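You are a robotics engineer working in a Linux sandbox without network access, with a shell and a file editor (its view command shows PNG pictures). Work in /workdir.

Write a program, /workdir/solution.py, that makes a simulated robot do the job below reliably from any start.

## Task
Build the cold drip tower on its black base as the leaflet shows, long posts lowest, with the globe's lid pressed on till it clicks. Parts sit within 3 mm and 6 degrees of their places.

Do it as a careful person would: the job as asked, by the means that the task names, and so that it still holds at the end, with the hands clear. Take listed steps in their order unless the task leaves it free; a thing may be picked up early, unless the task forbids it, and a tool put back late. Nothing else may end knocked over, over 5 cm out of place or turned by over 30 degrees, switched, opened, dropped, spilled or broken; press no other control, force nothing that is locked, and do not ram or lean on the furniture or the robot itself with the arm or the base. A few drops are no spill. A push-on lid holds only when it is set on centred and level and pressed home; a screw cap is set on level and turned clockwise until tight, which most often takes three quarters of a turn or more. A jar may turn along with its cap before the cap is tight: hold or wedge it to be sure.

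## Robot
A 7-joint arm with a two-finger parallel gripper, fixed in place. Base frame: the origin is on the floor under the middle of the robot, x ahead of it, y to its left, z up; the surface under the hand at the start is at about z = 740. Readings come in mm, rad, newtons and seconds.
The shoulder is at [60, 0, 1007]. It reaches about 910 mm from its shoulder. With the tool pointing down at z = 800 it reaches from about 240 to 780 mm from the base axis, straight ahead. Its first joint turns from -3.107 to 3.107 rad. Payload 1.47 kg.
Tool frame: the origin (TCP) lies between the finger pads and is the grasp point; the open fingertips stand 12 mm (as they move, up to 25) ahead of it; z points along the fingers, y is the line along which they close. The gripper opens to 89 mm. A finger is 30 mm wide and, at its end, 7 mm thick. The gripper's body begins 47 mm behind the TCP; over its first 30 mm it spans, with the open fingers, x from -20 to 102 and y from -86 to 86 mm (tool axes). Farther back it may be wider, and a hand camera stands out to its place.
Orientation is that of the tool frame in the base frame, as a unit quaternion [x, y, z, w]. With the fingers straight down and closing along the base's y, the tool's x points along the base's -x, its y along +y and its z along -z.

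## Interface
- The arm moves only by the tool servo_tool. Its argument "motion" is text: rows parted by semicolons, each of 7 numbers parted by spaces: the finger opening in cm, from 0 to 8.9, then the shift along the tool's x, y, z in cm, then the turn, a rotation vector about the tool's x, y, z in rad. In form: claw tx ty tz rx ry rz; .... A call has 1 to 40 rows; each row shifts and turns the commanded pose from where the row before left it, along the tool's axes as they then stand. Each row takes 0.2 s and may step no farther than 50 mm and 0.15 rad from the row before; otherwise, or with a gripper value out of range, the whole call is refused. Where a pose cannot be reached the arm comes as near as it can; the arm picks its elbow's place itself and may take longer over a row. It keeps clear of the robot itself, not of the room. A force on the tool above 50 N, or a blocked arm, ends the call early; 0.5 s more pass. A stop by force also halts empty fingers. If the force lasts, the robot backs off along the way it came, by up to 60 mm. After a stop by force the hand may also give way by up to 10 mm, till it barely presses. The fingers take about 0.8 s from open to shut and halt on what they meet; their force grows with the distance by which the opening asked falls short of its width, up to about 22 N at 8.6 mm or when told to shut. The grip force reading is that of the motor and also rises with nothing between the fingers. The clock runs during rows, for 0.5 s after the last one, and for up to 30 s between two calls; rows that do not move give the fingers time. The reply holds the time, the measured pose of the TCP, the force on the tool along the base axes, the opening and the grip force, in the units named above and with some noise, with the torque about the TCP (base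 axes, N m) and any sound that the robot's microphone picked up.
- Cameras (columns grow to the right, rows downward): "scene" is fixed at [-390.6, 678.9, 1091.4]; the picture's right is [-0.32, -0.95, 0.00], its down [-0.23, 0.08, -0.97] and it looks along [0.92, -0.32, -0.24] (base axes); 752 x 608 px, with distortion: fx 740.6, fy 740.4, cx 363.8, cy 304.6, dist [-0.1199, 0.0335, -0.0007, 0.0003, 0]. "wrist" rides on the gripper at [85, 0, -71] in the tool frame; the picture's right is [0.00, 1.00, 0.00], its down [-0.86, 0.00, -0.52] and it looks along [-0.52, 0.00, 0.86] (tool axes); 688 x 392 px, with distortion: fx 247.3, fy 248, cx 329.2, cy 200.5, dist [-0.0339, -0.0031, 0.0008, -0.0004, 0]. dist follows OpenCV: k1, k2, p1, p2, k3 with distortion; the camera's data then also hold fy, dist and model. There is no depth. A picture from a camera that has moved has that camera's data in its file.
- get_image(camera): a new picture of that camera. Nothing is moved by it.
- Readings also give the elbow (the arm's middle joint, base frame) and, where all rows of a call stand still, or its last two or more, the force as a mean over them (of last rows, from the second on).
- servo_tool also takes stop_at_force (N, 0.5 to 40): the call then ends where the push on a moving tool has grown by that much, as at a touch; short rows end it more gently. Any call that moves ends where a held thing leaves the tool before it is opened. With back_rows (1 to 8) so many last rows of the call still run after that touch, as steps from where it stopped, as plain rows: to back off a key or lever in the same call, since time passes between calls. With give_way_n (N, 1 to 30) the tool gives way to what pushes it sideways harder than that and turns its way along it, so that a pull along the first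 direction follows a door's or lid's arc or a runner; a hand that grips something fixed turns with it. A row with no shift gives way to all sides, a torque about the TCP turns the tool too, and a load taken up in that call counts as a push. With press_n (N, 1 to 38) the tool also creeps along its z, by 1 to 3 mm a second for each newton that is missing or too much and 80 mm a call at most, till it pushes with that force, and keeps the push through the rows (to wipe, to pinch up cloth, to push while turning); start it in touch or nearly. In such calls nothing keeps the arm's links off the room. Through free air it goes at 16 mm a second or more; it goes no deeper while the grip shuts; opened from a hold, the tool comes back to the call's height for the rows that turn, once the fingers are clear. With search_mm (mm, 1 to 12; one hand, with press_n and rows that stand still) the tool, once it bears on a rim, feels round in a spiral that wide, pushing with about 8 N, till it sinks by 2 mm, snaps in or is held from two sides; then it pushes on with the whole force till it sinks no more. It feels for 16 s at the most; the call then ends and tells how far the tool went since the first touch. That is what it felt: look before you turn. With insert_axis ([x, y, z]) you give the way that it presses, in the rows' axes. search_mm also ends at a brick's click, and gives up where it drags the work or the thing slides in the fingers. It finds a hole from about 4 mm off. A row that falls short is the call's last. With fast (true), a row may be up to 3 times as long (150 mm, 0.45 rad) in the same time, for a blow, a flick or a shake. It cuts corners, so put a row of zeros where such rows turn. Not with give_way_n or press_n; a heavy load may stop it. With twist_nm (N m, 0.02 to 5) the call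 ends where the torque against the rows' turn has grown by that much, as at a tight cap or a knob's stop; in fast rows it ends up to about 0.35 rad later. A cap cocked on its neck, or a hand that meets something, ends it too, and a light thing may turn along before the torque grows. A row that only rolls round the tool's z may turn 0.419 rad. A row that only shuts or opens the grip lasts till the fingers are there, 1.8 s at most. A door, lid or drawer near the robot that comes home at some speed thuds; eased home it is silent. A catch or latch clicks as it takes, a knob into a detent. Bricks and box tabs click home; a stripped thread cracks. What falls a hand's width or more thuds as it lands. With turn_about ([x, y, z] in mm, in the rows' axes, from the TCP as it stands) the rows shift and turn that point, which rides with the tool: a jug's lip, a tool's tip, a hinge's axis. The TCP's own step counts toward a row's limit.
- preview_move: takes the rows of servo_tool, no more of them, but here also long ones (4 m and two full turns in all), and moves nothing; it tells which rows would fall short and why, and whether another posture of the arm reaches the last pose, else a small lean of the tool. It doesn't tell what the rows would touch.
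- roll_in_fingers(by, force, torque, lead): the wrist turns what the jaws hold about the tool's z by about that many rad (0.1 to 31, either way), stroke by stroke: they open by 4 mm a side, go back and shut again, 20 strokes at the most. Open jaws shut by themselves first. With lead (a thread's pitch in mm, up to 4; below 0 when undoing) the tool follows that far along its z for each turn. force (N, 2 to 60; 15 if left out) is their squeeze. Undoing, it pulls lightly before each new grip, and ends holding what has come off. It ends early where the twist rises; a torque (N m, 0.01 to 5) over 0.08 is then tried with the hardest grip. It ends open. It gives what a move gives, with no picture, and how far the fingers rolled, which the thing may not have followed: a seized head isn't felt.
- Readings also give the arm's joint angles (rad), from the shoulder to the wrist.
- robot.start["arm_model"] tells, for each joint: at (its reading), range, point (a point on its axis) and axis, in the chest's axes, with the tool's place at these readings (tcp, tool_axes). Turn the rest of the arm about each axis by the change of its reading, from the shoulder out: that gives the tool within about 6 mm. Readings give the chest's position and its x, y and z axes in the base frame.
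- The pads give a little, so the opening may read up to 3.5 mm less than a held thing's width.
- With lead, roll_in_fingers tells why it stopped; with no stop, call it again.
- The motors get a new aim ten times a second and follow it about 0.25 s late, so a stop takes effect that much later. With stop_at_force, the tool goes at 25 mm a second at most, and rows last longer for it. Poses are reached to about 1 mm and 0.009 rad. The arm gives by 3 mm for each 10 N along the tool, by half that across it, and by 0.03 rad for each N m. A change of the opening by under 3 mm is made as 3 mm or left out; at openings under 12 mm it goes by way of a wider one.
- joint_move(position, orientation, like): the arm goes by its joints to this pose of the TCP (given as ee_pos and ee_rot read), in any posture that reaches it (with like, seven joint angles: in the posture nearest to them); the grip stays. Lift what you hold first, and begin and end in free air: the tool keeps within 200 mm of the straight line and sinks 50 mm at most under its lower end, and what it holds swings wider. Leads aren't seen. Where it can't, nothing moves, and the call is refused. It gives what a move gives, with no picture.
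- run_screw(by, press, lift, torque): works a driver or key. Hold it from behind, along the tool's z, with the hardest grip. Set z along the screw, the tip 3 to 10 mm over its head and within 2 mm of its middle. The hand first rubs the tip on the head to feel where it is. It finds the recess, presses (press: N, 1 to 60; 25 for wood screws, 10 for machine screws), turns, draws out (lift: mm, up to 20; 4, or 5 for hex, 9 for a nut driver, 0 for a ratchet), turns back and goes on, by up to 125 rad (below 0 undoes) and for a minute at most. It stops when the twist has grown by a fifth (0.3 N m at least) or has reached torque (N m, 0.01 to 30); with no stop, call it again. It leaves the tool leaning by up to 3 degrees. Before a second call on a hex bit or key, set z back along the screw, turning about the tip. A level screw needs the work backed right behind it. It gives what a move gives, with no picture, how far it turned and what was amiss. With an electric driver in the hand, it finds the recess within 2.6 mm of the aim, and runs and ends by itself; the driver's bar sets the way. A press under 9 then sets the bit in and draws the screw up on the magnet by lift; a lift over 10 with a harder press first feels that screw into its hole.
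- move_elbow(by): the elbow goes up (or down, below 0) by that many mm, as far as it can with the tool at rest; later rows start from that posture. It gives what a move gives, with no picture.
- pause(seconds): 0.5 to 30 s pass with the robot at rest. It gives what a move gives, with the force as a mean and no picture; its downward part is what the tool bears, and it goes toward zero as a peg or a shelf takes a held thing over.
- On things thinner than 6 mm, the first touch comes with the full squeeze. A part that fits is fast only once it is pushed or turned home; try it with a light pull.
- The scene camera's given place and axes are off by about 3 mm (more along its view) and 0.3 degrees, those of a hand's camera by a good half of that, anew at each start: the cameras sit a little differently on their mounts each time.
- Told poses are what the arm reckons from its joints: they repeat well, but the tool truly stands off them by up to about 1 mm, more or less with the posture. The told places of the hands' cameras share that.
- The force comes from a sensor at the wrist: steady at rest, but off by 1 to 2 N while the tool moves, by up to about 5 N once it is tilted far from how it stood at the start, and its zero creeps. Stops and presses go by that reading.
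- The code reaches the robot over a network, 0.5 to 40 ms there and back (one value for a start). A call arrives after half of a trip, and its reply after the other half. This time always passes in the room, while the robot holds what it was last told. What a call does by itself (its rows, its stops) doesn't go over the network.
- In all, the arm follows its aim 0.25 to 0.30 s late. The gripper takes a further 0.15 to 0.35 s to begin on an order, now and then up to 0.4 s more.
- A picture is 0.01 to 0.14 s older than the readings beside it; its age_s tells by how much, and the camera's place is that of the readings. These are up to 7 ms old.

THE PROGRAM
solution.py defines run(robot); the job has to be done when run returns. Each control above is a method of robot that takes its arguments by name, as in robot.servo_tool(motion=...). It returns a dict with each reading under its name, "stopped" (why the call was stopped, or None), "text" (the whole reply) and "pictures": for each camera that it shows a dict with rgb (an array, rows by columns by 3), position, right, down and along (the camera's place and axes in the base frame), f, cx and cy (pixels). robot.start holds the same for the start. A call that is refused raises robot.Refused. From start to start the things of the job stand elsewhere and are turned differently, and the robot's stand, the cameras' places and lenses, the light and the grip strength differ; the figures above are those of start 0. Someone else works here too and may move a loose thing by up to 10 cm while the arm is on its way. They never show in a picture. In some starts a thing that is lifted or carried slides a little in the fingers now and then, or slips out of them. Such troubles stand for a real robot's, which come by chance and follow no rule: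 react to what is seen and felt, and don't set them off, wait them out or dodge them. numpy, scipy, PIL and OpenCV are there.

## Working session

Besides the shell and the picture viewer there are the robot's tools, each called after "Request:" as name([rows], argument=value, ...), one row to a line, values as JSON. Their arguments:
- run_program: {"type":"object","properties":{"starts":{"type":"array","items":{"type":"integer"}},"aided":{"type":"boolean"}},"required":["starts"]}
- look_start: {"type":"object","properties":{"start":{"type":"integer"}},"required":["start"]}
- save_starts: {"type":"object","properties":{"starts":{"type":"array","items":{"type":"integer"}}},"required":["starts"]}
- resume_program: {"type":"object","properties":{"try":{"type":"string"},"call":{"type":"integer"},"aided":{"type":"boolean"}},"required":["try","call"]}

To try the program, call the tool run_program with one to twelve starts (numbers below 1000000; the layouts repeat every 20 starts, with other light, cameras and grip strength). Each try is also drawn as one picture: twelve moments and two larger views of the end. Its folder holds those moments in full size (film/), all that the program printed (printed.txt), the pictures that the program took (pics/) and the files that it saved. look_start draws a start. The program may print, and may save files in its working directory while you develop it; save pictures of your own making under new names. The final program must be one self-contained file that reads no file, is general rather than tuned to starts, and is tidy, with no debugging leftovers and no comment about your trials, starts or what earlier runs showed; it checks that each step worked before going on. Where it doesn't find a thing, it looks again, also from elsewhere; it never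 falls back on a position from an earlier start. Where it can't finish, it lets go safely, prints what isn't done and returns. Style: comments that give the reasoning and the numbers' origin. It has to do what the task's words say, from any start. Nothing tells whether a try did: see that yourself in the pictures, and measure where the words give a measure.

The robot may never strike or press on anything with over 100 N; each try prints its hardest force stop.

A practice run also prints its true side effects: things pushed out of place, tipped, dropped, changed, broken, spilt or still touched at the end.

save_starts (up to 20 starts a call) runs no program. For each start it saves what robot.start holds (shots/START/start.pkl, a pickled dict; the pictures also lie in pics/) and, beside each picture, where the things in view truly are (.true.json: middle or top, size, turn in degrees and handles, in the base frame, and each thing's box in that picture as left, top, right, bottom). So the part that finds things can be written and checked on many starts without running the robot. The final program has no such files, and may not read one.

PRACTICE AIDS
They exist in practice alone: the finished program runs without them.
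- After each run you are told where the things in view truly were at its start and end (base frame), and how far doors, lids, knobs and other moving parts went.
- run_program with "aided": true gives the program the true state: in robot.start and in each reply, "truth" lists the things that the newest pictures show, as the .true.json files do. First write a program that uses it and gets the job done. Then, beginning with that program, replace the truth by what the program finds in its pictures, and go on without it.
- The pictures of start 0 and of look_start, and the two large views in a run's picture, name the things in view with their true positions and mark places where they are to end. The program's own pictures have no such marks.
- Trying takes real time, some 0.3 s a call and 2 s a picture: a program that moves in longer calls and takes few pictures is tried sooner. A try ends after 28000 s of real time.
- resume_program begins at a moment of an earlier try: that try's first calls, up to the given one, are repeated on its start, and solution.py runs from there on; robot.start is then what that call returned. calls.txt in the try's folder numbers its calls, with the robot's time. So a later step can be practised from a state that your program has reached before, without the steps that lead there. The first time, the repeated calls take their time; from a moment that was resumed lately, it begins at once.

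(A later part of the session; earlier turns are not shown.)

```bash
cd /workdir; cat src/60_job.py
```

```text
# -------------------------------------------------------------------------------------------- the job

# Where a part is tried when it bears on a rim, along the hand's x and y. The tightest seats leave about 0.7 mm
# a side, which a honeycomb of 1.1 mm covers. The pads fix a part along y but not along x, so x is searched farther.
HOPS = np.array(sorted((1.1 * np.array([i + j % 2 / 2, 0.866 * j, 0]) for i in range(-4, 5) for j in range(-2, 3)),
                       key=lambda hop: np.hypot(hop[0], 1.5 * hop[1]))[:23])


class Job(Scene):
    def __init__(self, robot):
        super().__init__()
        self.arm = Arm(robot)
        self.held = None       # the thing in the hand
        self.grasp = None      # and how the hand has it
        self.leaned = False    # whether it was taken leaning or lying, so that its weight may swing it
        self.misses = 0        # how often it has failed to go in with this grasp
        self.setbacks = 0      # since the tower last grew
        self.lost_at = None    # where a part was last known to be before it went missing
        self.strewn = False    # whether parts may lie in ways in which they were not laid out
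        self.searches = 0
        self.clicked = False

    # ---- moving about

    def note_grasp(self):
        self.grasp = self.grasp._replace(tcp=(self.arm.tcp - self.held.foot) @ self.held.axes,
                                         tool=self.held.axes.T @ self.arm.tool)

    def expect(self, stopped, doing):
        """Checks that a move ran to its end and that the hand still has what it had."""
        arm, thing = self.arm, self.held
        if thing:
            thing.axes = arm.tool @ self.grasp.tool.T
            thing.foot = arm.tcp - thing.axes @ self.grasp.tcp
            # The thinnest thing that the fingers can be left with is the rod's 6 mm shaft.
            if arm.width < 2.5 or 'left the tool' in str(stopped):
                self.held, self.lost_at, self.strewn = None, np.r_[thing.foot[:2], BENCH + 20], True
                raise Trouble(f'the {thing.kind} slipped out of the fingers while {doing}')
        if stopped:
            raise Trouble(f'while {doing}: {stopped}')

    def go_round(self, polar, exact):
        """Goes round all that is known. The empty hand also stays over the height of the loose parts, since
        someone may have moved one of them."""
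        arm = self.arm
        load = (self.held.shape.skin(8) - self.grasp.tcp) @ self.grasp.tool if self.held else []
        places, tools = plan_path(arm.polar(), polar, max(arm.width, arm.opening), load, self.things(),
                                  0 if self.held else BENCH + 135)
        stopped = arm.servo(zip(places[1:], tools[1:]), rest=2)
        self.expect(stopped if exact or stopped != SHORT else None, 'on the way')

    def travel(self, tcp, tool, opening=None, exact=True):
        """Puts the arm into a good posture and takes the hand to a pose."""
        arm = self.arm
        arm.raise_elbow()
        if opening is not None and abs(opening - arm.opening) > 2:
            arm.opening = opening
        # Rolling joints that come to share an axis can creep against each other till one meets its stop at 3.1.
        # They are turned back where the upper arm stands upright, since that hardly swings the hand.
        joints, bearing = arm.reply['joint angles'], arm.polar()[1]
        if abs(joints[0]) > 2.9 or (max(abs(joints[0] - bearing), abs(joints[4]) - 0.7) > 1.5 and not self.held):
            bearing = float(bearing - np.clip(bearing, -0.3, 0.3))
            self.go_round(np.array([460, bearing, HIGH, 0, 0, 0]), exact=False)
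            if arm.tcp[2] < HIGH - 20:   # straight up it goes even with those joints at their stops
                arm.line(np.r_[arm.tcp[:2], HIGH])
            if arm.tcp[2] > HIGH - 50:
                arm.unwind(bearing)
                self.log('unwound', was=np.array(joints), joints=np.array(arm.reply['joint angles']))
        self.go_round(to_polar(tcp, tool), exact)

    def view_from(self, tcp, tool):
        """A picture from this pose, or from as near to it as the arm gets."""
        self.travel(tcp, tool, opening=89, exact=False)
        return self.arm.view()

    def look_round(self, point, distance, count):
        return [self.view_from(*pose) for pose in viewpoints(point, distance, count, 89, self.things())]

    def look_from(self, bearing, stops):
        """Pictures of the bench from high up, at stops given as distance, degrees off the bearing and lean.
        With the hand so near, the first joint may stand 1 rad past the bearing, so that is kept under 1.6."""
        height = max([1080] + [thing.foot[2] + thing.shape.height + 60 for thing in self.tower])
        polars = [[distance, np.clip(bearing + np.radians(side), -1.6, 1.6), height, 0, lean, 0]
                  for distance, side, lean in stops]
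        return [self.view_from(*from_polar(polar)) for polar in polars]

    def sweep(self, bearing):
        """A near and a far row of pictures that span the arm's share of the bench."""
        return self.look_from(bearing, [(350, side, -0.3) for side in (-30, 0, 30)]
                              + [(570, side, -0.5) for side in (38, 19, 0, -19, -36)])

    # ---- finding the parts

    def find_base(self):
        """The base's bearing from the shoulder."""
        bearing, views = np.clip(self.arm.polar()[1], -0.9, 0.9), []
        grid = bench_map(SHOULDER, 760)
        for sides in ((20, 0, -20), (-50, 50)):
            views += self.look_from(bearing, [(420, side, -0.45) for side in sides])
            found = find_parts(['base'], views, grid, find_bench(views, grid), [])
            if found and (found[0].score > SURE or len(views) > 3):
                return to_polar(found[0].foot, DOWN)[1]
        raise Trouble('the base is not to be seen')

    def survey(self):
        """Finds the bench and all that stands on it, and measures how the wrist camera sits."""
        arm = self.arm
        self.expect(arm.line(np.r_[arm.tcp[:2], max(arm.tcp[2], 1050)]), 'rising')
        self.bearing = self.find_base()
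        views = self.sweep(self.bearing)
        arm.camera.wood = np.median([view.wood for view in views], 0)
        self.grid = bench_map(SHOULDER + 480 * level(self.bearing), 680)
        self.bench = find_bench(views, self.grid)
        self.furniture = find_leaflets(views, self.grid, self.bench)
        for leaflet in self.furniture:   # its pictures of the parts are not parts
            under = (self.grid - leaflet.foot) @ turn_z(leaflet.yaw)
            self.bench &= (np.abs(under[..., 0]) > 230) | (under[..., 1] < 0)
        wood = self.bench & (round_mean(vote(views, 'wood', self.grid), 8) > 0.6)
        # Nothing is set aside next to the scene camera, where a leaning hand leaves the wrist no room.
        wood &= np.linalg.norm((self.grid - arm.robot.start['pictures']['scene']['position'])[..., :2], axis=-1) > 430
        self.bare = np.dstack([self.grid, CELL * ndimage.distance_transform_edt(wood)])[::4, ::4].reshape(-1, 4)
        racks = find_rack(views, self.grid, self.bench)
        self.furniture += racks
        flats = find_parts(['base', 'plate', 'plate'], views, self.grid, self.bench, self.furniture)
        if not flats or flats[0].kind != 'base':
            raise Trouble('the base is not to be seen')

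        # The camera's error on its mount turns with the hand while the base stays put, so views of the base
        # with the hand twisted three ways tell the two apart.
        over = to_polar(flats[0].foot + 200 * UP, DOWN)
        twisted = [self.view_from(*from_polar([min(over[0], 620), over[1], over[2], 0, 0, twist]))
                   for twist in (1.9, 0, -1.9)]
        fit([(thing, freedom(3, 0, 0, 0.05)) for thing in flats], views + twisted, flats, (5, 3, 3),
            mount=freedom(1.2, 2.5, 0.003, 0.003))
        for rack in racks:
            fit([(rack, freedom(3, 0, 0, 0.03))], views + twisted, flats)
        self.tower, self.loose = flats[:1], flats[1:]
        self.take_stock(views, self.grid, self.bench)
        for thing in [thing for thing in self.loose if thing.score < SURE or thing.tilt > 0.1]:
            if thing in self.loose:
                self.look_again(thing.middle, thing)

    def missing(self):
        kinds = [kind for kind, _, _ in STEPS]
        for thing in self.tower + self.loose + [self.held] * bool(self.held):
            kinds.remove(thing.kind)
        return kinds

    def take_stock(self, views, grid, allowed, floor=0.0):
        """Looks in these views for all parts whose place is not known, on the bench or so high over it."""
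        for thing in find_parts(self.missing(), views, grid, allowed, self.things(), self.strewn, floor):
            thing.views, self.foreseen = views, False
            self.loose.append(thing)
            self.log('found', thing, score=thing.score, view=views[-1])
            if thing.kind in ('rod', 'long post', 'short post') and thing.tilt < 0.1 and 3 < thing.foot[2] - BENCH < 12:
                stand = Thing(thing.kind.split()[-1] + ' stand', np.r_[thing.foot[:2], BENCH])
                self.furniture = [other for other in self.furniture
                                  if other.kind != stand.kind or flat_gap(other.foot, stand.foot) > 20] + [stand]

    def gone(self, views):
        """The loose things that these views show not to be where they were."""
        things = []
        for thing in self.loose:
            marks = thing.place(thing.shape.skin(12))
            marks = marks[(marks - thing.foot) @ thing.axis >= thing.shape.bare]
            clear = [view for view in views if np.linalg.norm(view.pose()[0] - thing.middle) < 420
                     and (view.shows(marks) & ~hidden(marks, view.pose()[0], self.things(thing))).mean() > 0.75]
            if clear and likeness(thing, clear, self.things()) < 0.12:
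                things.append(thing)
        return things

    def look_again(self, point, *doubtful):
        """Takes stock anew round a point, out to twice as far as someone may have moved a thing."""
        views = self.look_round(point, 260, 4)
        self.loose = without(self.loose, *doubtful, *self.gone(views))
        if any(SHAPES[kind].stuff == 'glass' for kind in self.missing()):   # glass is told apart by comparison only
            self.loose = [thing for thing in self.loose
                          if thing.shape.stuff != 'glass' or flat_gap(thing.middle, point) > 140]
        grid = bench_map(point, 200)
        cells = np.rint((grid - self.grid[0, 0])[..., :2] / CELL).astype(int).clip(0, len(self.grid) - 1)
        self.take_stock(views, grid, self.bench[cells[..., 0], cells[..., 1]])

    def search_tower(self):
        """A dropped part may have hit the tower, fallen into its seat, or stayed on the base or a plate."""
        views = self.look_round(self.tower[-1].middle, 230, 3)
        goal = goal_on(self.tower)
        if goal.kind in self.missing() and presence(goal, views, self.things()) > (SEEN + SURE) / 2:
            self.tower.append(goal)
        for flat in [thing for thing in self.tower if thing.shape.keyed]:
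            grid = bench_map(flat.foot, 100)
            top = flat.foot[2] + flat.shape.height - BENCH
            self.take_stock(views, grid, np.linalg.norm((grid - flat.foot)[..., :2], axis=-1) < flat.shape.radius, top)
        if len(self.tower) > 1:
            self.check_tower(views)

    def search(self):
        """Looks for missing parts: where one was lost, under glass that leans on something, then all over."""
        if self.lost_at is not None:
            point, self.lost_at = self.lost_at, None
            self.look_again(point)
            return self.search_tower() if self.strewn else None
        for thing in self.loose:
            move = 0.1 < thing.tilt < 0.8 and thing.shape.stuff == 'glass' and self.move_aside(thing, AWKWARD)
            if move:
                self.lost_at = thing.middle
                return self.carry_out(*move)
        self.searches += 1
        views = self.sweep(self.bearing + 0.16 * (-1) ** self.searches)
        self.loose = without(self.loose, *self.gone(views))
        self.take_stock(views, self.grid, self.bench)
        if self.strewn and self.missing():
            self.search_tower()

    # ---- picking up

    def pick(self, thing, stance):
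        arm = self.arm
        grasp = stance.grasp._replace(tcp=(stance.tcp - thing.foot) @ thing.axes, tool=thing.axes.T @ stance.tool)
        back = -BACK_OFF * stance.tool[:, 2]
        try:
            self.travel(stance.tcp + back, stance.tool, stance.opening)
        except Trouble:
            self.failed.append(stance)
            raise

        # A last look measures the thing from close by, and shows if someone has moved it or a neighbour.
        view = arm.view()
        if thing.tilt > 0.1:
            fit([(thing, freedom(1, 1, 0.02, 0.02))], thing.views + [view], self.things(), (3, 3))
        else:
            fit([(thing, freedom(2, 0, 0, 0.02 * (thing.kind == 'plate')))], [view], self.things(), (5, 3))
        there = presence(thing, [view], self.things())
        self.log('seen', thing, there=there, view=view)
        # One picture can mislead, so it is not asked again and again; the hand will feel if it is there.
        moved = [thing] * bool(there < SEEN and self.setbacks < 4)
        if not self.setbacks:
            moved += [other for other in without(self.gone([view]), thing) if flat_gap(other.foot, thing.foot) < 250]
        if moved:
            self.look_again(moved[0].middle, moved[0])
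            raise Trouble(f'the {moved[0].kind} was not where it had been seen')

        tcp, tool = thing.place(grasp.tcp), thing.axes @ grasp.tool
        self.expect(arm.line(tcp + 0.8 * back, tool, rest=0), 'reaching for it')
        stopped = arm.line(tcp, tool, step=8, stop_at_force=6)
        if not stopped:
            arm.trim(tcp, tool, within=0.9)
            arm.grip(0)
        if stopped or abs(arm.width - grasp.width + 1) > 3:   # the pads give by up to 3.5 mm
            felt = 'the hand met something' if stopped else f'the fingers shut to {arm.width:.0f} mm'
            self.failed.append(stance)
            self.let_go(stance.opening)
            self.look_again(thing.middle, thing)
            raise Trouble(f'{felt} at the {thing.kind}')

        # The pads have brought the thing to the middle between them, and its axis into their plane.
        across = arm.tool[:, 1]
        thing.foot += across * ((arm.tcp - thing.place(grasp.tcp)) @ across)
        if thing.kind != 'plate':
            thing.axes = turn(turn_between(thing.axis, unit(thing.axis - across * (thing.axis @ across)))) @ thing.axes
            thing.foot -= across * ((thing.foot - arm.tcp) @ across)
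        self.loose.remove(thing)
        self.held, self.grasp, self.misses, self.leaned, low = thing, grasp, 0, thing.tilt > 0.1, arm.aim[0]
        self.note_grasp()
< truncated lines 264-295 >
...thing.axis * self.grasp.height

        def moved(slide, swing):
            spin = turn(swing * across)
            return Thing(thing.kind, pinch + spin @ (thing.foot - pinch) + slide * down, spin @ thing.axes)

        def worth(slide, swing):
            # Round things behind it can mimic a swung part, so until it has missed its seat a swing needs strong proof.
            doubt = 0.006 * abs(slide) + 0.15 * abs(swing) + 0.17 * (abs(swing) > 0.06 and not self.misses)
            return (presence(moved(slide, swing), [view], self.things()) + 0.03) * (1 - doubt)

        # Only a post is long enough to slide far. Of glass too little shows between the fingers, so the touch
        # at its seat is asked first.
        slides = np.arange(-10, 46 if thing.kind.endswith('post') else 11, 2.0)
        if thing.shape.stuff == 'glass' and not self.misses:
            slides = [0.0]
        swings = [swing for swing in np.radians(np.arange(-60, 61, 3))
                  if self.misses or (self.leaned and abs(swing) > 0.06)]
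        poses = [(slide, 0.0) for slide in slides] + [(0.0, swing) for swing in swings]
        slide, swing = max(poses, key=lambda pose: worth(*pose))
        trial = moved(slide * (abs(slide) > 2), swing)
        if self.misses or swing:
            motions = [np.r_[1.5 * down, 0, 0, 0], np.r_[np.cross(across, down), 0, 0, 0],
                       0.04 * np.r_[np.cross(across, trial.middle - pinch), across]]
            fit([(trial, np.array(motions).T)], [view], self.things(), (4, 3))
        if thing.kind == 'plate':
            fit([(trial, freedom(yaw=0.02))], [view], self.things(), (4, 3))
        self.log('hold', thing, slide=slide, swing=np.degrees(swing), there=worth(slide, swing), view=view, trial=trial)
        thing.foot, thing.axes = trial.foot, trial.axes
        self.note_grasp()
        return slide

    # ---- setting down

    def measure_tower(self, views, parts):
        """Shifts the whole tower by what the views show of the topmost base or plate among these parts of it."""
        disc = [thing for thing in parts if thing.kind in ('base', 'plate')][-1]
        trial, others = disc.copy(), self.things(disc) + [self.held] * bool(self.held)
        support = fit([(trial, freedom(2, 0, 0, 0.01))], views, others, (5, 3))[0]
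        self.log('tower', disc, support=support, moved=trial.foot - disc.foot, view=views[-1], trial=trial)
        if support < 0.25:   # the base is a loose thing too, which someone may have moved
            grid = bench_map(disc.foot, 140)
            found = disc.kind == 'base' and find_parts(['base'], views, grid, np.ones(grid.shape[:2], bool), self.loose)
            if not found or found[0].score < SURE:
                return
            trial = Thing('base', found[0].foot, turn_z(disc.yaw + wrap(found[0].yaw - disc.yaw, 2 * np.pi / 3)))
        spin, pivot = trial.axes @ disc.axes.T, disc.foot
        for thing in self.tower:
            thing.foot, thing.axes = trial.foot + spin @ (thing.foot - pivot), spin @ thing.axes
        if flat_gap(trial.foot, pivot) > 10:
            raise Trouble('the base has been moved')

    def lower(self, tcp, tool, start, force=3.0):
        """Lowers the held thing by touch from so high over a pose, and gives the height at which it bears.
        The arm stops 0.3 s late and the pads slide at about 10 N, so it goes slowly where a touch is likely."""
        arm = self.arm
        if start is not None:
            if arm.aim[0][2] < tcp[2] + start - 1:
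                self.expect(arm.line(np.r_[arm.aim[0][:2], tcp[2] + start], step=5, rest=0), 'raising it')
            self.expect(arm.line(tcp + start * UP, tool, step=5), 'lining it up')
            arm.trim(tcp + start * UP, tool)
        heights = [arm.aim[0][2] - tcp[2]]
        while heights[-1] > -16:
            heights.append(heights[-1] - (4 if 20 < heights[-1] < heights[0] - 10 else 1.5))
        poses = [(np.r_[arm.aim[0][:2], tcp[2] + height], arm.aim[1]) for height in heights[1:]]
        stopped = arm.servo(poses, rest=1, stop_at_force=force)
        self.expect(None, 'setting it down')
        self.log('touch', self.held, left=arm.tcp - tcp)
        if not stopped:
            self.expect(arm.line(tcp + heights[0] * UP, step=5), 'raising it')
            raise Trouble(f'there was nothing under the {self.held.kind} where it was to stand')
        return arm.tcp[2] - tcp[2]

    def seat(self, tcp, tool, entry, rim):
        """Feels the held thing into its seat. Where it bears on the rim it hops to the next spot, since dragging
        would swing it in the fingers. It is in when it gets clearly lower than the rim. As it may have slid
        unseen, it is also in at a spot that lets it lower than another by about the rim's height.
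        The first attempt gives up early and is strict, since a second look at the part may explain the miss."""
        hops = (HOPS if self.misses else HOPS[:7]) @ turn_z(np.arctan2(tool[1, 1], tool[0, 1]) + np.pi / 2).T
        highs, start = [], entry + 5
        for hop in hops:
            highs.append(self.lower(tcp + hop, tool, start))
            start = highs[-1] + (rim + 2 if rim < 16 else 3)   # clear of a low rim even if it is in already
            if min(highs) < rim - 3 or np.ptp(highs) > max(rim - 3, 4.5):
                best = np.argmin(highs)
                high = highs[-1] if highs[-1] < highs[best] + 1.5 else self.lower(tcp + hops[best], tool, highs[-1] + 3)
                if high > 2.5:   # in, but rubbing
                    high = self.lower(tcp, tool, None, force=6)
                if high < (12 if self.misses else 4.5):
                    return
                break
        free = np.r_[self.arm.aim[0][:2], tcp[2] + max(highs) + entry + 8]
        self.expect(self.arm.line(free, step=5), 'lifting it off')
        raise Trouble(f'the {self.held.kind} did not go into its place')

    def put(self, place):
        """Sets the held thing down at a place aside, or without one on the tower, and checks that it stays."""
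        arm, thing = self.arm, self.held
        goal = place or goal_on(self.tower)
        stance = best_stance(goal, self.grasp, self.things(), placing=True)
        if stance is None:
            raise Trouble(f'there is no room for the hand to set the {thing.kind} down')
        self.travel(stance.tcp + (HOLDS[thing.kind][3] + 8) * UP, stance.tool)
        view = arm.view()
        view.centre_on_fingers(arm.tcp, arm.tool, arm.width)
        self.check_hold(view)
        if not place:
            self.measure_tower([view], self.tower)
            goal = goal_on(self.tower)

        # The pose nearest to the planned one that has the thing's axis right, and a plate's holes over the posts.
        axes = stance.tool @ self.grasp.tool.T
        axes = turn(turn_between(axes[:, 2], goal.axis)) @ axes
        if thing.kind == 'plate' and goal.tilt < 0.1:
            axes = turn_z(wrap(goal.yaw - np.arctan2(axes[1, 0], axes[0, 0]), 2 * np.pi / 3)) @ axes
        tcp, tool = goal.foot + axes @ self.grasp.tcp, axes @ self.grasp.tool
        if goal.tilt > 0.1 or goal.foot[2] < BENCH + 1:   # on the bare bench there is no seat to feel for
            self.lower(tcp, tool, 20)
        else:
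            upper = thing.kind == 'plate' and self.tower[-1].kind == 'short post'
            self.seat(tcp, tool, *SEATS['upper plate' if upper else thing.kind])
        self.let_go(stance.opening)

        if place:   # it may roll or tip when it is let go, so it is found anew
            self.set_aside.append(thing.kind)
            self.strewn = True
            self.look_again(goal.middle)
        else:
            self.tower.append(Thing(thing.kind, goal.foot, axes))
            self.check_top()

    def judge_top(self, views):
        """How well the views speak for the newest part in its seat, and the pose near there that they show
        clearly better, if there is one."""
        top = self.tower[-1]
        trial, others = top.copy(), self.things(top)
        if top.kind == 'rod':   # lying across the lid it would have its knob in much the same place
            find_shaft(trial, views, np.radians(np.arange(40, 101, 2)))
        elif top.kind in ('globe', 'cylinder') and len(views) > 1:
            trial = with_best_lean(trial, views, others)
        fit([(trial, freedom(3, 5, 0.1, 0.03))], views, others)
        seated, astray = (presence(thing, views, others) for thing in (top, trial))
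        self.log('checked', top, seated=seated, astray=astray, view=views[-1], trial=trial)
        off = np.hypot(np.linalg.norm(trial.middle - top.middle), trial.tilt * top.span) > 4.5   # more than its play
        return seated, trial if off and astray > max(1.3 * seated, SEEN) else None

    def check_top(self):
        """Measures how the newest part sits in its seat's play, and looks more closely if it may not be in it."""
        top, view = self.tower[-1], self.arm.view()
        faint, trial = top.shape.stuff in ('glass', 'steel'), top.copy()
        fit([(trial, freedom(0.5 if faint else 1, 0, 0, 0.01 * top.shape.keyed))], [view], self.things(top), (4, 3))
        self.tower[-1] = trial
        seated, astray = self.judge_top([view])
        if astray or seated < (0.33 if faint else 0.45):
            self.tower[-1] = top
            self.check_tower()

    def check_tower(self, views=None):
        """Looks at the tower from three sides. A newest part that is not in its seat counts as loose again."""
        top = self.tower[-1]
        views = views or self.look_round(top.middle, 230, 3)
        self.measure_tower(views, self.tower[:-1])
        seated, astray = self.judge_top(views)
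        if seated > SEEN and not astray:
            return
        self.tower.pop()
        self.strewn = True
        if astray:
            astray.views = views
            self.loose.append(astray)
        else:
            self.lost_at = np.r_[top.foot[:2], BENCH + 20]
        raise Trouble(f'the {top.kind} is not in its seat')

    def press_lid(self):
        """Presses the lid home with the shut fingertips; the pads alone would slide on it."""
        arm, lid = self.arm, self.tower[-1]
        top = lid.foot + lid.shape.height * UP
        spot = to_polar(top, DOWN)
        for lean in np.radians([0, 8, 16, 24, 32]):
            tool = from_polar([*spot[:3], 0, -lean, 0])[1]
            tcp = top - tool @ [-15 * (lean > 0), 0, fingertip(0)]   # a leaning finger touches with its corner
            if posture(tcp + 25 * UP, tool)[3] < 0.7:
                break
        self.travel(tcp + 25 * UP, tool)
        arm.grip(0)
        for force in (16, 24, 32):   # push fits take up to 30 N
            arm.line(tcp + 5 * UP, tool, step=10)
            arm.line(tcp - 14 * UP, tool, step=2, stop_at_force=force)
            self.log('press', lid, left=arm.tcp - tcp)
            arm.line(tcp + 25 * UP, tool, step=10)
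            if arm.clicks:
                lid.foot[2] -= 1
                self.clicked = True
                return
        self.check_tower()
        raise Trouble('the lid did not click')

    # ---- the whole

    def carry_out(self, thing, stance, place):
        self.log('plan', thing, cost=stance.cost, polar=to_polar(stance.tcp, stance.tool), opening=stance.opening, aside=place and place.foot)
        self.pick(thing, stance)
        self.arm.clicks = 0
        self.put(place)

    def put_aside(self):
        """Frees the hand by putting what it holds at the best place that this grasp allows."""
        for upright in (True, False) if self.misses < 4 else (False, True):   # laying it down needs no aim
            for place, _ in self.places_aside(self.held, upright):
                if best_stance(place, self.grasp, self.things(), placing=True):
                    return self.put(place)
        raise Trouble(f'there is no place to set the {self.held.kind} aside')

    def work_on(self):
        """Does the next piece of the job, from whatever state the last one has left."""
        due = STEPS[len(self.tower)][0]
        if self.held:
            # After two misses a fresh grasp is more promising than a third try, unless that has failed too.
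            self.misses += 1
            return self.put(None) if self.held.kind == due and self.misses % 2 else self.put_aside()
        if self.tower[-1].kind == 'lid' and not self.clicked:
            return self.press_lid()
        known = any(thing.kind == due for thing in self.loose)
        if self.missing() and (self.lost_at is not None or self.searches < (2 if known else 6)):
            return self.search()
        if not known:
            raise Trouble(f'no {due} is to be seen')
        thing, stance, place = self.next_move()
        if stance is None:
            # It may be hemmed in, lie otherwise than it seemed, or be something else that only looks like it.
            inland = self.grid[CELL * ndimage.distance_transform_edt(self.bench) > 40]
            stroke = self.strewn and thing.score > SURE and plan_shove(thing, self.things(thing), inland)
            if stroke:
                self.shove(thing, *stroke)
            elif self.setbacks % 3 == 2:
                self.loose.remove(thing)
            else:
                near = [other for other in self.loose if flat_gap(other.middle, thing.middle) < 120]
                self.look_again(thing.middle, *near)
            raise Trouble(f'there is no way to take the {due}')
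        return self.carry_out(thing, stance, place)

    def build(self):
        highest = 0
        while len(self.tower) < len(STEPS) and self.setbacks < 9:
            try:
                if self.tower:
                    self.work_on()
                else:
                    self.survey()
                if len(self.tower) > highest:
                    highest, self.setbacks, self.failed = len(self.tower), 0, []
            except Trouble as trouble:
                print('Setback:', trouble)
                self.setbacks += 1

    def finish(self):
        """Leaves the hand empty and well over everything."""
        arm = self.arm
        if self.held:
            try:
                self.put_aside()
            except Trouble:
                if self.held:   # whatever lies under it takes it, so that it does not fall
                    arm.line(np.r_[arm.aim[0][:2], BENCH], step=4, stop_at_force=4)
                    self.let_go(min(arm.width + 12, 89))
        self.travel(*from_polar([340, arm.polar()[1], HIGH, 0, -0.3, 0]), exact=False)

    def log(self, *args, **kwargs):
        pass


def run(robot):
    job = Job(robot)
    job.build()
    try:
        job.finish()
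    except Trouble as trouble:
        print('The hand could not be drawn back:', trouble)
    left = [kind for kind, _, _ in STEPS[max(len(job.tower), 1):]]
    if left:
        print('Not done. Not on the tower:', ', '.join(left) + ('.' if job.clicked else '. The lid has not clicked.'))
    else:
        print('The tower is built.')
```

```bash
cd /workdir; sed -n 260,298p src/60_job.py; cat src/45_order.py
```

```text
            thing.foot -= across * ((thing.foot - arm.tcp) @ across)
        self.loose.remove(thing)
        self.held, self.grasp, self.misses, self.leaned, low = thing, grasp, 0, thing.tilt > 0.1, arm.aim[0]
        self.note_grasp()
        self.log('gripped', thing)
        self.expect(arm.line(low + HOLDS[thing.kind][3] * UP, step=10), 'lifting it')
        slid = self.check_hold(arm.view())
        if slid > 6:   # what is left of the grip cannot be trusted, so it goes back where it was
            arm.line(low, step=2, stop_at_force=3)
            self.expect(None, 'setting it back')
            self.let_go(stance.opening)
            self.look_again(thing.middle)
            raise Trouble(f'the {thing.kind} slid {slid:.0f} mm in the fingers')

    def shove(self, thing, first, tool, last):
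        """Pushes a fallen part out of a spot where the fingers do not fit round it, and finds it again."""
        arm = self.arm
        self.log('shove', thing, first=first, stroke=last - first, polar=to_polar(first, tool))
        self.travel(first - BACK_OFF * tool[:, 2], tool, 0)
        if not arm.line(first, step=8, stop_at_force=6):
            arm.line(last, step=4, stop_at_force=6)
        self.let_go(0)
        self.look_again(thing.middle, thing)

    def let_go(self, opening):
        self.arm.grip(opening)
        self.held = None
        self.expect(self.arm.line(self.arm.aim[0] - BACK_OFF * self.arm.tool[:, 2], step=12), 'backing off')

    def check_hold(self, view):
        """Sees how far the held thing has slid down between the pads, and takes that over. The picture tells
        a swing to about a degree only, so it is asked for that only if there is reason to expect one."""
        arm, thing = self.arm, self.held
        across = arm.tool[:, 1]
        down = unit(across * across[2] - UP)
        pinch = thing.foot + thing.axis * self.grasp.height

        def moved(slide, swing):
            spin = turn(swing * across)
# ------------------------------------------------------------------------------------ the order of work

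# The leaflet's steps: the kind of part, the step whose part gives its place, and its foot's height over that one's.
STEPS = ([('base', None, 0), ('carafe', 0, 16)] + [('long post', 0, 16)] * 3
         + [('plate', 0, 112), ('cylinder', 5, -16), ('disc', 6, 31), ('spreader', 6, 68)] + [('short post', 5, 12)] * 3
         + [('plate', 5, 82), ('globe', 12, -9), ('lid', 13, 90), ('rod', 14, -61)])
AWKWARD = 5.0   # a move's cost at which it comes near the arm's limits or within a few mm of other things
# A fallen part that no grasp can set upright is first put down at this tilt, in degrees. From under 50 it then
# drops onto its foot; the others stay lying, but where the hand can take them better.
TILTS_ASIDE = {'plate': 40, 'disc': 45, 'globe': 59, 'cylinder': 70, 'rod': 86, 'long post': 90, 'short post': 90,
               'carafe': 106}


def goal_on(tower):
    """Where the next part belongs, going by the tower as it stands."""
    kind, step, height = STEPS[len(tower)]
    foot = tower[step].foot + height * UP
    if kind.endswith('post'):
        foot += tower[step].axes @ POST_PLACES[sum(thing.kind == kind for thing in tower)]
    return Thing(kind, foot, turn_z(tower[step].yaw))


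class Scene:
    """What is known to stand where, and what to move next."""

    def __init__(self):
        self.furniture, self.loose, self.tower = [], [], []
        self.bare = np.zeros((0, 4))   # points of the bench, each with the radius of bare wood round it
        self.set_aside = []            # the kinds that have been set aside, once for each time
        self.failed = []               # the stances in which a part could not be taken since the tower last grew
        self.foreseen = False          # whether all steps to come have been thought through for these places

    def things(self, *but):
        return without(self.furniture + self.loose + self.tower, *but)

    def stance_for(self, thing, goal, others):
        return plan_move(thing, [(goal, 0)], others, self.failed)[0]

    def next_move(self):
        """The part to move next, the stance to take it in (None if there is none) and its place aside, if any.
        A part that is in the way, or that the growing tower would put out of reach, is set aside in good time."""
        tower, loose, due = list(self.tower), list(self.loose), None
        while len(tower) < len(STEPS) and not (due and self.foreseen):
            goal = goal_on(tower)
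            # The near posts stand in the way of the far ones; the far plate is best taken while the tower is low.
            parts = sorted((thing for thing in loose if thing.kind == goal.kind),
                           key=lambda thing: flat_gap(thing.foot, SHOULDER), reverse=goal.kind == 'plate')
            thing, stance = parts[0] if parts else None, None
            for part in parts:
                others = without(self.furniture + loose + tower, part)
                trial = None if lying_on(part, loose) else self.stance_for(part, goal, others)
                if cost_of(trial) < cost_of(stance):
                    thing, stance = part, trial
                if cost_of(stance) < AWKWARD:
                    break
            if thing and cost_of(stance) > AWKWARD:
                remedy = self.remedy(thing, goal, cost_of(stance), loose, tower)
                if remedy:
                    return remedy
            if not due and not stance:
                return thing, None, None
            due = due or (thing, stance, None)
            loose = without(loose, thing)
            tower.append(goal)
        self.foreseen = True
        return due

    def remedy(self, thing, goal, cost, loose, tower):
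        """A move aside that makes this thing's move to its goal clearly easier, or None."""
        for rider in lying_on(thing, loose):
            return self.move_aside(rider, AWKWARD)
        near = [other for other in without(loose, thing) if flat_gap(other.middle, thing.middle) < other.span + 110]
        near = sorted(near, key=lambda other: flat_gap(other.middle, thing.middle))[:2]
        for other in near:
            others = without(self.furniture + loose + tower, thing, other)
            if cost_of(self.stance_for(thing, goal, others)) < min(cost - 1.5, AWKWARD):
                move = self.move_aside(other, AWKWARD)
                if move:
                    return move
        move = self.move_aside(thing, cost - 1.5)
        if not move and near and thing.tilt > 0.1 and np.isinf(cost):   # it may be hemmed in even for that
            return self.move_aside(near[0], AWKWARD)
        return move

    def move_aside(self, thing, bound):
        """The easiest move of a part to a place from which its move to the tower costs less than the bound."""
        if self.set_aside.count(thing.kind) >= 5 or lying_on(thing, self.things(thing)):
            return None
        best, least = None, np.inf
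        for upright in (True, False) if thing.tilt > 0.1 else (True,):
            laters = {place: later for place, later in self.places_aside(thing, upright)
                      if later < bound and flat_gap(place.foot, thing.foot) > 30}
            if laters:
                stance, place = plan_move(thing, list(laters.items()), self.things(thing), self.failed, aside=True)
                if stance and stance.cost + laters[place] < least:
                    best, least = (thing, stance, place), stance.cost + laters[place]
            if least < AWKWARD + 2:
                break
        return best

    def places_aside(self, thing, upright):
        """Places where a part can wait, each with the cost of taking it from there to the tower, the least first."""
        others, tower = self.things(thing), list(self.tower)
        while thing.kind in [kind for kind, _, _ in STEPS[len(tower) + 1:]]:
            tower.append(goal_on(tower))
        done = [kind for kind, _, _ in STEPS[:len(tower)]]
        then = self.furniture + tower + [other for other in without(self.loose, thing) if other.kind not in done]

        def later(place):
            return cost_of(self.stance_for(place, goal_on(tower), then))

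        pairs = []
        if not upright and thing.kind in TILTS_ASIDE:
            tilt = np.radians(TILTS_ASIDE[thing.kind])
            for spot in self.bare_spots(thing.span, others, 3):
                for bearing in to_polar(spot, DOWN)[1] + np.radians([0, 90, 180, 270]):
                    place = Thing(thing.kind, spot, turn(tilt * level(bearing)))
                    place.foot += (spot - place.middle) * [1, 1, 0]
                    place.foot[2] += BENCH - place.place(thing.shape.skin(3))[:, 2].min()
                    # Where it cannot go straight on to the tower, it can still be stood up in a further move.
                    pairs.append((place, min(later(Thing(thing.kind, spot) if tilt < 0.87 else place), 2 * AWKWARD)))
        elif upright and thing.kind != 'rod':   # which does not stand at all
            if thing.kind in ('globe', 'cylinder'):   # they hardly stand on their spouts, which is what the rack is for
                holes = [rack.place(hole) for rack in others if rack.kind == 'rack' for hole in RACK_HOLES]
                feet = [hole - SEATS[thing.kind][0] * UP for hole in holes
                        if all(flat_gap(hole, other.middle) > 45 for other in without(self.loose, thing))]
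            else:
                feet = self.bare_spots(thing.shape.radius, others, 5)
            places = [Thing(thing.kind, foot, turn_z(thing.yaw + spin)) for foot in feet
                      for spin in ((0, 0.7, 1.4) if thing.kind == 'plate' else (0,))]
            pairs = [(place, later(place)) for place in places]
        return sorted(pairs, key=lambda pair: pair[1])

    def bare_spots(self, radius, others, most):
        """Separate spots of bare bench for a part of this radius, with room for the hand and in easy reach."""
        spots = self.bare[self.bare[:, 3] > radius + 15, :3]
        rim = radius * level(np.linspace(0, 2 * np.pi, 16, endpoint=False))
        cage = np.concatenate([share * rim + height * UP for share in (0.5, 1) for height in (5, 50, 100)])
        clear = room(spots[:, None] + cage, 0, others, bench=False)
        from_tower = np.linalg.norm(spots - self.tower[0].foot, axis=1) - radius
        reach = np.linalg.norm((spots - SHOULDER)[:, :2], axis=1)
        worth = np.minimum(clear, 55) - np.abs(from_tower - 220) / 3 - np.abs(reach - 470) / 3
        worth[(clear < 25) | (from_tower < 120)] = -np.inf
        chosen = []
        while len(chosen) < most and np.isfinite(worth).any():
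            chosen.append(spots[np.argmax(worth)])
            worth[np.linalg.norm(spots - chosen[-1], axis=1) < 70] = -np.inf
        return chosen
```

```bash
cd /workdir; cat src/00_head.py src/10_parts.py src/50_arm.py
```

```text
"""Builds the cold drip tower in the leaflet's order.

The parts are found by their colours in the wrist camera's pictures and measured by fitting their
outlines. For each part a grasp is chosen that is in reach and clear of all else, both where the part
stands and at the tower. Each part is set down by touch and then checked by its depth and by sight.
Lengths are in mm, angles in rad and forces in N.
"""
import collections
import copy
import functools
import itertools

import cv2
import numpy as np
from scipy import ndimage, signal
from scipy.spatial.transform import Rotation

BENCH = 740.0                              # height of the bench top, from the task
SHOULDER = np.array([60.0, 0.0, 1007.0])   # from the task
UP = np.array([0.0, 0.0, 1.0])


class Trouble(Exception):
    """A step did not work out; the text says what was seen or felt."""


def unit(v):
    return v / np.maximum(np.linalg.norm(v, axis=-1, keepdims=True), 1e-9)


def turn(vector):
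    return Rotation.from_rotvec(vector).as_matrix()


def turn_z(angle):
    return turn(np.multiply.outer(angle, UP))


def turn_between(a, b):
    """The shortest turn that takes direction a to direction b, as a rotation vector."""
    axis = np.cross(a, b)
    size = np.linalg.norm(axis)
    return axis / size * np.arctan2(size, a @ b) if size > 1e-9 else np.array([np.pi * (a @ b < 0), 0, 0])


def wrap(angle, period=2 * np.pi):
    return (angle + period / 2) % period - period / 2


def ramp(x, zero, one):
    return np.clip((x - zero) / (one - zero), 0, 1)


def level(angle):
    """The level direction at this angle from the x axis."""
    return np.stack([np.cos(angle), np.sin(angle), np.zeros_like(angle, float)], -1)


def flat_gap(a, b):
    return float(np.hypot(a[0] - b[0], a[1] - b[1]))


def without(things, *gone):
    return [thing for thing in things if thing not in gone]


# ------------------------------------------------------------------------------------------ the parts

class Shape:
    """A turned solid. Its cut lists (radius, height) corners, out from the middle of the foot, up the
    outside and back in. A detail is a further (cut, stuff) that stands at each of the three post places.
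    Below the height bare the solid is bare steel."""

    PAD, CELL = 80.0, 0.5

    def __init__(self, stuff, cut, detail=None, bare=0):
        self.stuff, self.bare, self.keyed = stuff, bare, detail is not None
        self.cut = np.array(cut, float)
        self.radius, self.height = self.cut.max(0)
        self.pieces = [(self.cut[self.cut[:, 1] >= bare], stuff, np.zeros(3))]
        if bare:
            self.pieces += [(self.cut[self.cut[:, 1] <= bare], 'steel', np.zeros(3))]
        if detail:
            self.pieces += [(np.array(detail[0], float), detail[1], place) for place in POST_PLACES]
        # A table of the signed distance over radius and height serves for sight lines and for clearances.
        grid = np.stack(np.meshgrid(np.arange(0, self.radius + self.PAD, self.CELL),
                                    np.arange(-self.PAD, self.height + self.PAD, self.CELL), indexing='ij'), -1)
        distance = np.full(grid.shape[:2], np.inf)
        inside = np.zeros(grid.shape[:2], bool)
        for a, b in zip(self.cut, np.roll(self.cut, -1, 0)):
            if (a[0] == 0 and b[0] == 0) or (a == b).all():
                continue
            share = np.clip((grid - a) @ (b - a) / ((b - a) @ (b - a)), 0, 1)
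            distance = np.minimum(distance, np.linalg.norm(grid - a - share[..., None] * (b - a), axis=-1))
            if a[1] != b[1]:
                crossing = a[0] + (grid[..., 1] - a[1]) * (b[0] - a[0]) / (b[1] - a[1])
                inside ^= ((a[1] > grid[..., 1]) != (b[1] > grid[..., 1])) & (crossing > grid[..., 0])
        self.table = np.where(inside, -distance, distance).astype(np.float32)

    def distance(self, points):
        """Signed distance of points given in the shape's own axes; far ones come out as PAD or more."""
        i = np.sqrt(points[..., 0] ** 2 + points[..., 1] ** 2) / self.CELL + 0.5
        j = (points[..., 2] + self.PAD) / self.CELL + 0.5
        return self.table[np.minimum(i, self.table.shape[0] - 1).astype(int),
                          np.clip(j, 0, self.table.shape[1] - 1).astype(int)]

    def skin(self, step):
        """Points about a step apart all over the surface."""
        rings = []
        for a, b in zip(self.cut[:-1], self.cut[1:]):
            for radius, height in np.linspace(a, b, int(np.linalg.norm(b - a) / step) + 2)[:-1]:
                angles = np.linspace(0, 2 * np.pi, int(2 * np.pi * radius / step) + 1, endpoint=False)
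                rings.append(radius * level(angles + height) + height * UP)
        return np.concatenate(rings)


class Block:
    """A box that stands on the middle of its foot, with 46 mm holes at these places in its top."""

    stuff = 'wood'

    def __init__(self, length, width, height, holes=()):
        self.pieces = [(np.array([(30.0, 0), (23, 0), (23, -10)]), None, place) for place in holes]
        self.half = np.array([length, width, height]) / 2
        self.radius, self.height = np.hypot(length, width) / 2, height

    def distance(self, points):
        x, y, z = np.moveaxis(np.abs(points - self.half[2] * UP) - self.half, -1, 0)
        outside = np.sqrt(np.maximum(x, 0) ** 2 + np.maximum(y, 0) ** 2 + np.maximum(z, 0) ** 2)
        return outside + np.minimum(np.maximum(np.maximum(x, y), z), 0)

    def skin(self, step):
        return block_skin(np.stack(np.meshgrid([-1, 1], [-1, 1], [0, 2]), -1) * self.half, step)


def post_cut(body, length):
    return [(0, 0), (8.9, 0), (8.9, body), (4, body), (3.8, length - 1.5), (2.4, length), (0, length)]


# All sizes were measured on the parts of the kit. Hollows that no finger enters are left filled.
POST_PLACES = 56 * level(np.radians([0, 120, 240]))
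RACK_HOLES = np.array([[-45.0, 0, 34], [45.0, 0, 34]])
SHAPES = {
    'base': Shape('black', [(0, 0), (80, 0), (80, 13.2), (77.2, 16), (0, 16)],
                  ([(4, 16), (3.8, 26.5), (2.4, 28), (0, 28)], 'brass')),
    'carafe': Shape('glass', [(0, 0), (31, 0), (33.2, 7), (33, 35.4), (21.8, 54), (21.8, 74), (0, 74)]),
    'long post': Shape('brass', post_cut(96, 119)),
    'short post': Shape('brass', post_cut(70, 82)),
    'plate': Shape('walnut', [(22.5, 0), (70.8, 0), (71, 12), (22.5, 12), (22.5, 0)],
                   ([(8, 12), (4.5, 12), (4.5, 0)], None)),
    'cylinder': Shape('glass', [(0, 0), (3.6, 0), (3.8, 6), (21.2, 13.5), (21.3, 28), (26.8, 28), (27, 74),
                                (24.6, 74), (24.6, 31), (0, 31)]),
    'disc': Shape('steel', [(0, 0), (23, 0), (23.2, 3), (3, 3), (3, 23), (5.8, 23), (5.8, 35), (0, 35)]),
    'spreader': Shape('copper', [(0, 0), (23, 0), (23, 6), (27.5, 6), (27.9, 16), (0, 16)]),
    'globe': Shape('glass', [(0, 0), (3.8, 0), (4, 6), (20.5, 7), (21.4, 17), (27.6, 24.5), (32.5, 31.4), (35.8, 39.2),
                             (37.1, 47), (36, 57), (32.4, 67), (24.4, 76), (24.5, 96), (0, 96)]),
    'lid': Shape('walnut', [(4, 0), (21, 0), (21, 6), (25.5, 6), (25.8, 18), (4.3, 18), (4, 0)]),
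    'rod': Shape('brass', [(0, 0), (1, 0), (3, 5), (3, 82), (8.8, 82), (8.8, 96), (0, 96)], bare=82),
    'rod stand': Shape('wood', [(0, 0), (16, 0), (16, 8), (9.3, 8), (9, 48), (0, 48)]),
    'post stand': Shape('wood', [(0, 0), (38, 0), (38, 10), (4, 10), (4, 22), (0, 22)]),   # its share of the board
    'rack': Block(190, 85, 34, RACK_HOLES),
    'leaflet': Block(440, 10, 310),
}


class Thing:
    """A shape at a place: foot is the middle of its foot, and the columns of axes are its own axes."""

    def __init__(self, kind, foot, axes=None):
        self.kind, self.shape = kind, SHAPES[kind]
        self.foot = np.array(foot, float)
        self.axes = np.eye(3) if axes is None else np.array(axes, float)
        self.views, self.score = [], 0.0   # the pictures that it was found in, and how well they speak for it

    @property
    def axis(self):
        return self.axes[:, 2]

    @property
    def middle(self):
        return self.foot + self.axis * self.shape.height / 2

    @property
    def heart(self):
        """The middle of the part of it that has its colour."""
        return self.foot + self.axis * (self.shape.bare + self.shape.height) / 2

    @property
    def tilt(self):
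        return float(np.arccos(np.clip(self.axis[2], -1, 1)))

    @property
    def yaw(self):
        return float(np.arctan2(self.axes[1, 0], self.axes[0, 0]))

    @property
    def span(self):
        """Radius of a ball round the middle that holds all of the thing."""
        return float(np.hypot(self.shape.radius, self.shape.height / 2))

    def place(self, points):
        return self.foot + points @ self.axes.T

    def distance(self, points):
        return self.shape.distance((points - self.foot) @ self.axes)

    def shift(self, step):
        """Moves by step[:3] and turns about the middle by step[3:]."""
        middle = self.middle + step[:3]
        self.axes = turn(step[3:]) @ self.axes
        self.foot = middle - self.axis * self.shape.height / 2

    def copy(self, lift=0.0):
        return Thing(self.kind, self.foot + lift * UP, self.axes)


# ------------------------------------------------------------------------------------------- the hand

def fingertip(opening):
    """How far the fingertips stand ahead of the TCP; the fingers swing on links 54.7 mm long."""
    return float(np.sqrt(54.7 ** 2 - (opening / 2 - 9.5) ** 2) - 29.4)


def hand_blocks(opening):
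    """The hand as blocks of 2 x 2 x 2 corners in tool axes, the two fingers' four blocks each coming first.
    Each is given by its x range and by (inner y, outer y, z) at its front and at its back."""
    half, tip = opening / 2, fingertip(opening)
    elbow_y = np.interp(opening, [0, 18, 50, 89], [51, 59, 73, 86])
    elbow_z = tip - np.interp(opening, [0, 18, 50, 89], [60, 63, 73, 78])
    finger = [(-15, 15, (half, half + 7, tip), (half, half + 7, tip - 11)),
              (-15, 15, (half, half + 13, tip - 11), (half, half + 13, tip - 38)),
              (-17, 17, (half + 1, half + 20, tip - 38), (half + 1, half + 24, tip - 52)),
              (-17, 17, (half + 4, half + 24, tip - 45), (30, elbow_y, elbow_z))]
    finger += [(x0, x1, (-a[0], -a[1], a[2]), (-b[0], -b[1], b[2])) for x0, x1, a, b in finger]
    rest = [(-20, 20, (-elbow_y, elbow_y, min(elbow_z, -47)), (-60, 60, -100)),   # the links' roots
            (-26, 26, (-53, 53, -47), (-53, 53, -90)),                             # the body
            (-38, 38, (-53, 53, -90), (-45, 45, -175)),
            (-56, -30, (-15, 15, -78), (-15, 15, -120)),                           # its connector
            (77, 112, (-14, 14, -60), (-14, 14, -100)),                            # the camera
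            (30, 100, (-14, 14, -95), (-14, 14, -150))]                            # and its bracket
    return np.array([[[[(x, end[side], end[2]) for side in (0, 1)] for end in (front, back)] for x in (x0, x1)]
                     for x0, x1, front, back in finger + rest], float)


def block_skin(corners, step):
    """Points about a step apart on the faces of one such block."""
    points = corners
    for axis in range(3):
        low, high = np.take(points, 0, axis), np.take(points, 1, axis)
        points = np.linspace(low, high, int(np.linalg.norm(high - low, axis=-1).max() / step) + 2, axis=axis)
    outer = np.ones(points.shape[:3], bool)
    outer[1:-1, 1:-1, 1:-1] = False
    return points[outer]


# -------------------------------------------------------------------------------------------- the arm

SHORT = 'the arm fell short'
HIGH = 1170.0   # at this height the hand is well over the whole tower, which ends at 1050, and over the leaflet


class Arm:
    """Moves the hand by poses in the base frame, and takes the pictures."""

    def __init__(self, robot):
        self.robot = robot
        self.read(robot.start)
        self.aim = (self.tcp, self.tool)   # the pose that the robot holds as commanded
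        self.opening = min(self.reply['width'], 89.0)
        self.camera = Camera()
        self.clicks = 0                    # how many the microphone has picked up

    def read(self, reply):
        self.reply = reply
        self.tcp = np.array(reply['ee_pos'], float)
        self.tool = Rotation.from_quat(reply['ee_rot']).as_matrix()
        self.width = float(reply['width'])

    def polar(self):
        """The commanded pose in polar terms. The twist is counted the way round that the last joint took."""
        polar = to_polar(*self.aim)
        roll = self.reply['joint angles'][6]
        polar[5] = wrap(polar[5] + roll) - roll
        return polar

    def servo(self, poses, rest=0, **options):
        """Runs through the poses, one row each, and rests for some rows. Gives the reason if it was stopped."""
        poses = list(poses)
        poses += [poses[-1] if poses else self.aim] * rest
        for first in range(0, len(poses), 40):
            rows = []
            for tcp, tool in poses[first:first + 40]:
                shift = (tcp - self.aim[0]) @ self.aim[1]
                spin = Rotation.from_matrix(self.aim[1].T @ tool).as_rotvec()
                rows.append(' '.join('%.5f' % value for value in (self.opening / 10, *shift / 10, *spin)))
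                self.aim = (tcp, tool)
            try:
                self.read(self.robot.servo_tool(motion='; '.join(rows), **options))
            except self.robot.Refused as refusal:
                self.aim = (self.tcp, self.tool)
                return str(refusal)
            self.clicks += any(sound in str(self.reply.get('heard')) for sound in ('snap', 'click'))
            if self.reply['stopped'] or np.linalg.norm(self.tcp - self.aim[0]) > 8:
                self.aim = (self.tcp, self.tool)
                return self.reply['stopped'] or SHORT
        # Rows are relative, so the commanded pose is only reckoned. The joints move in steps of about 1 mm at
        # the tool; taking over half of what is read keeps the reckoning true without chasing those steps.
        if rest:
            lag = Rotation.from_matrix(self.aim[1].T @ self.tool).as_rotvec()
            self.aim = ((self.aim[0] + self.tcp) / 2, self.aim[1] @ turn(lag / 2))
        return None

    def line(self, tcp, tool=None, step=30.0, rest=1, **options):
        """A straight move in steps of so many mm."""
        start, axes = self.aim
        spin = Rotation.from_matrix(axes.T @ (axes if tool is None else tool)).as_rotvec()
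        count = int(max(np.linalg.norm(tcp - start) / step, np.linalg.norm(spin) / 0.13)) + 1
        shares = np.arange(1, count + 1) / count
        poses = [(start + share * (tcp - start), axes @ turn(share * spin)) for share in shares]
        return self.servo(poses, rest, **options)

    def trim(self, tcp, tool, within=0.45):
        """Steps on until the pose that is read, not only the commanded one, is the wanted one."""
        for _ in range(3):
            spin = Rotation.from_matrix(tool @ self.tool.T).as_rotvec()
            if np.linalg.norm((tcp - self.tcp) * [1, 1, 0.3]) < within and np.linalg.norm(spin) < 0.006:
                return
            self.line(self.aim[0] + tcp - self.tcp, turn(spin) @ self.aim[1])

    def change_posture(self, control, **arguments):
        """If the robot refuses, the arm carries on in the posture that it has."""
        try:
            self.read(control(**arguments))
        except self.robot.Refused:
            return
        self.aim = (self.tcp, self.tool)

    def raise_elbow(self):
        """All clearances are reckoned with the elbow up, but the arm may start with it, or let it drift, aside."""
        if self.reply['elbow'][2] < posture(self.tcp, self.tool)[0][2] - 30:
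            self.change_posture(self.robot.move_elbow, by=300)

    def unwind(self, bearing):
        """Goes by the joints to a high pose with all rolling joints in the middle of their ranges. The upper arm
        leans a little there, so that the pose itself sets the first joint."""
        tcp, tool = from_polar([520, bearing, HIGH, 0, 0, 0])
        self.change_posture(self.robot.joint_move, position=tcp.tolist(), like=[bearing, 0.24, 0, 1.15, 0, 1.75, 0],
                            orientation=Rotation.from_matrix(tool).as_quat().tolist())

    def grip(self, opening):
        self.opening = float(np.clip(opening, 0, 89))
        self.servo([], rest=2)

    def view(self):
        picture = self.robot.get_image(camera='wrist')['pictures']['wrist']
        return View(picture, self.camera, (self.tcp, self.tool, self.width))
```

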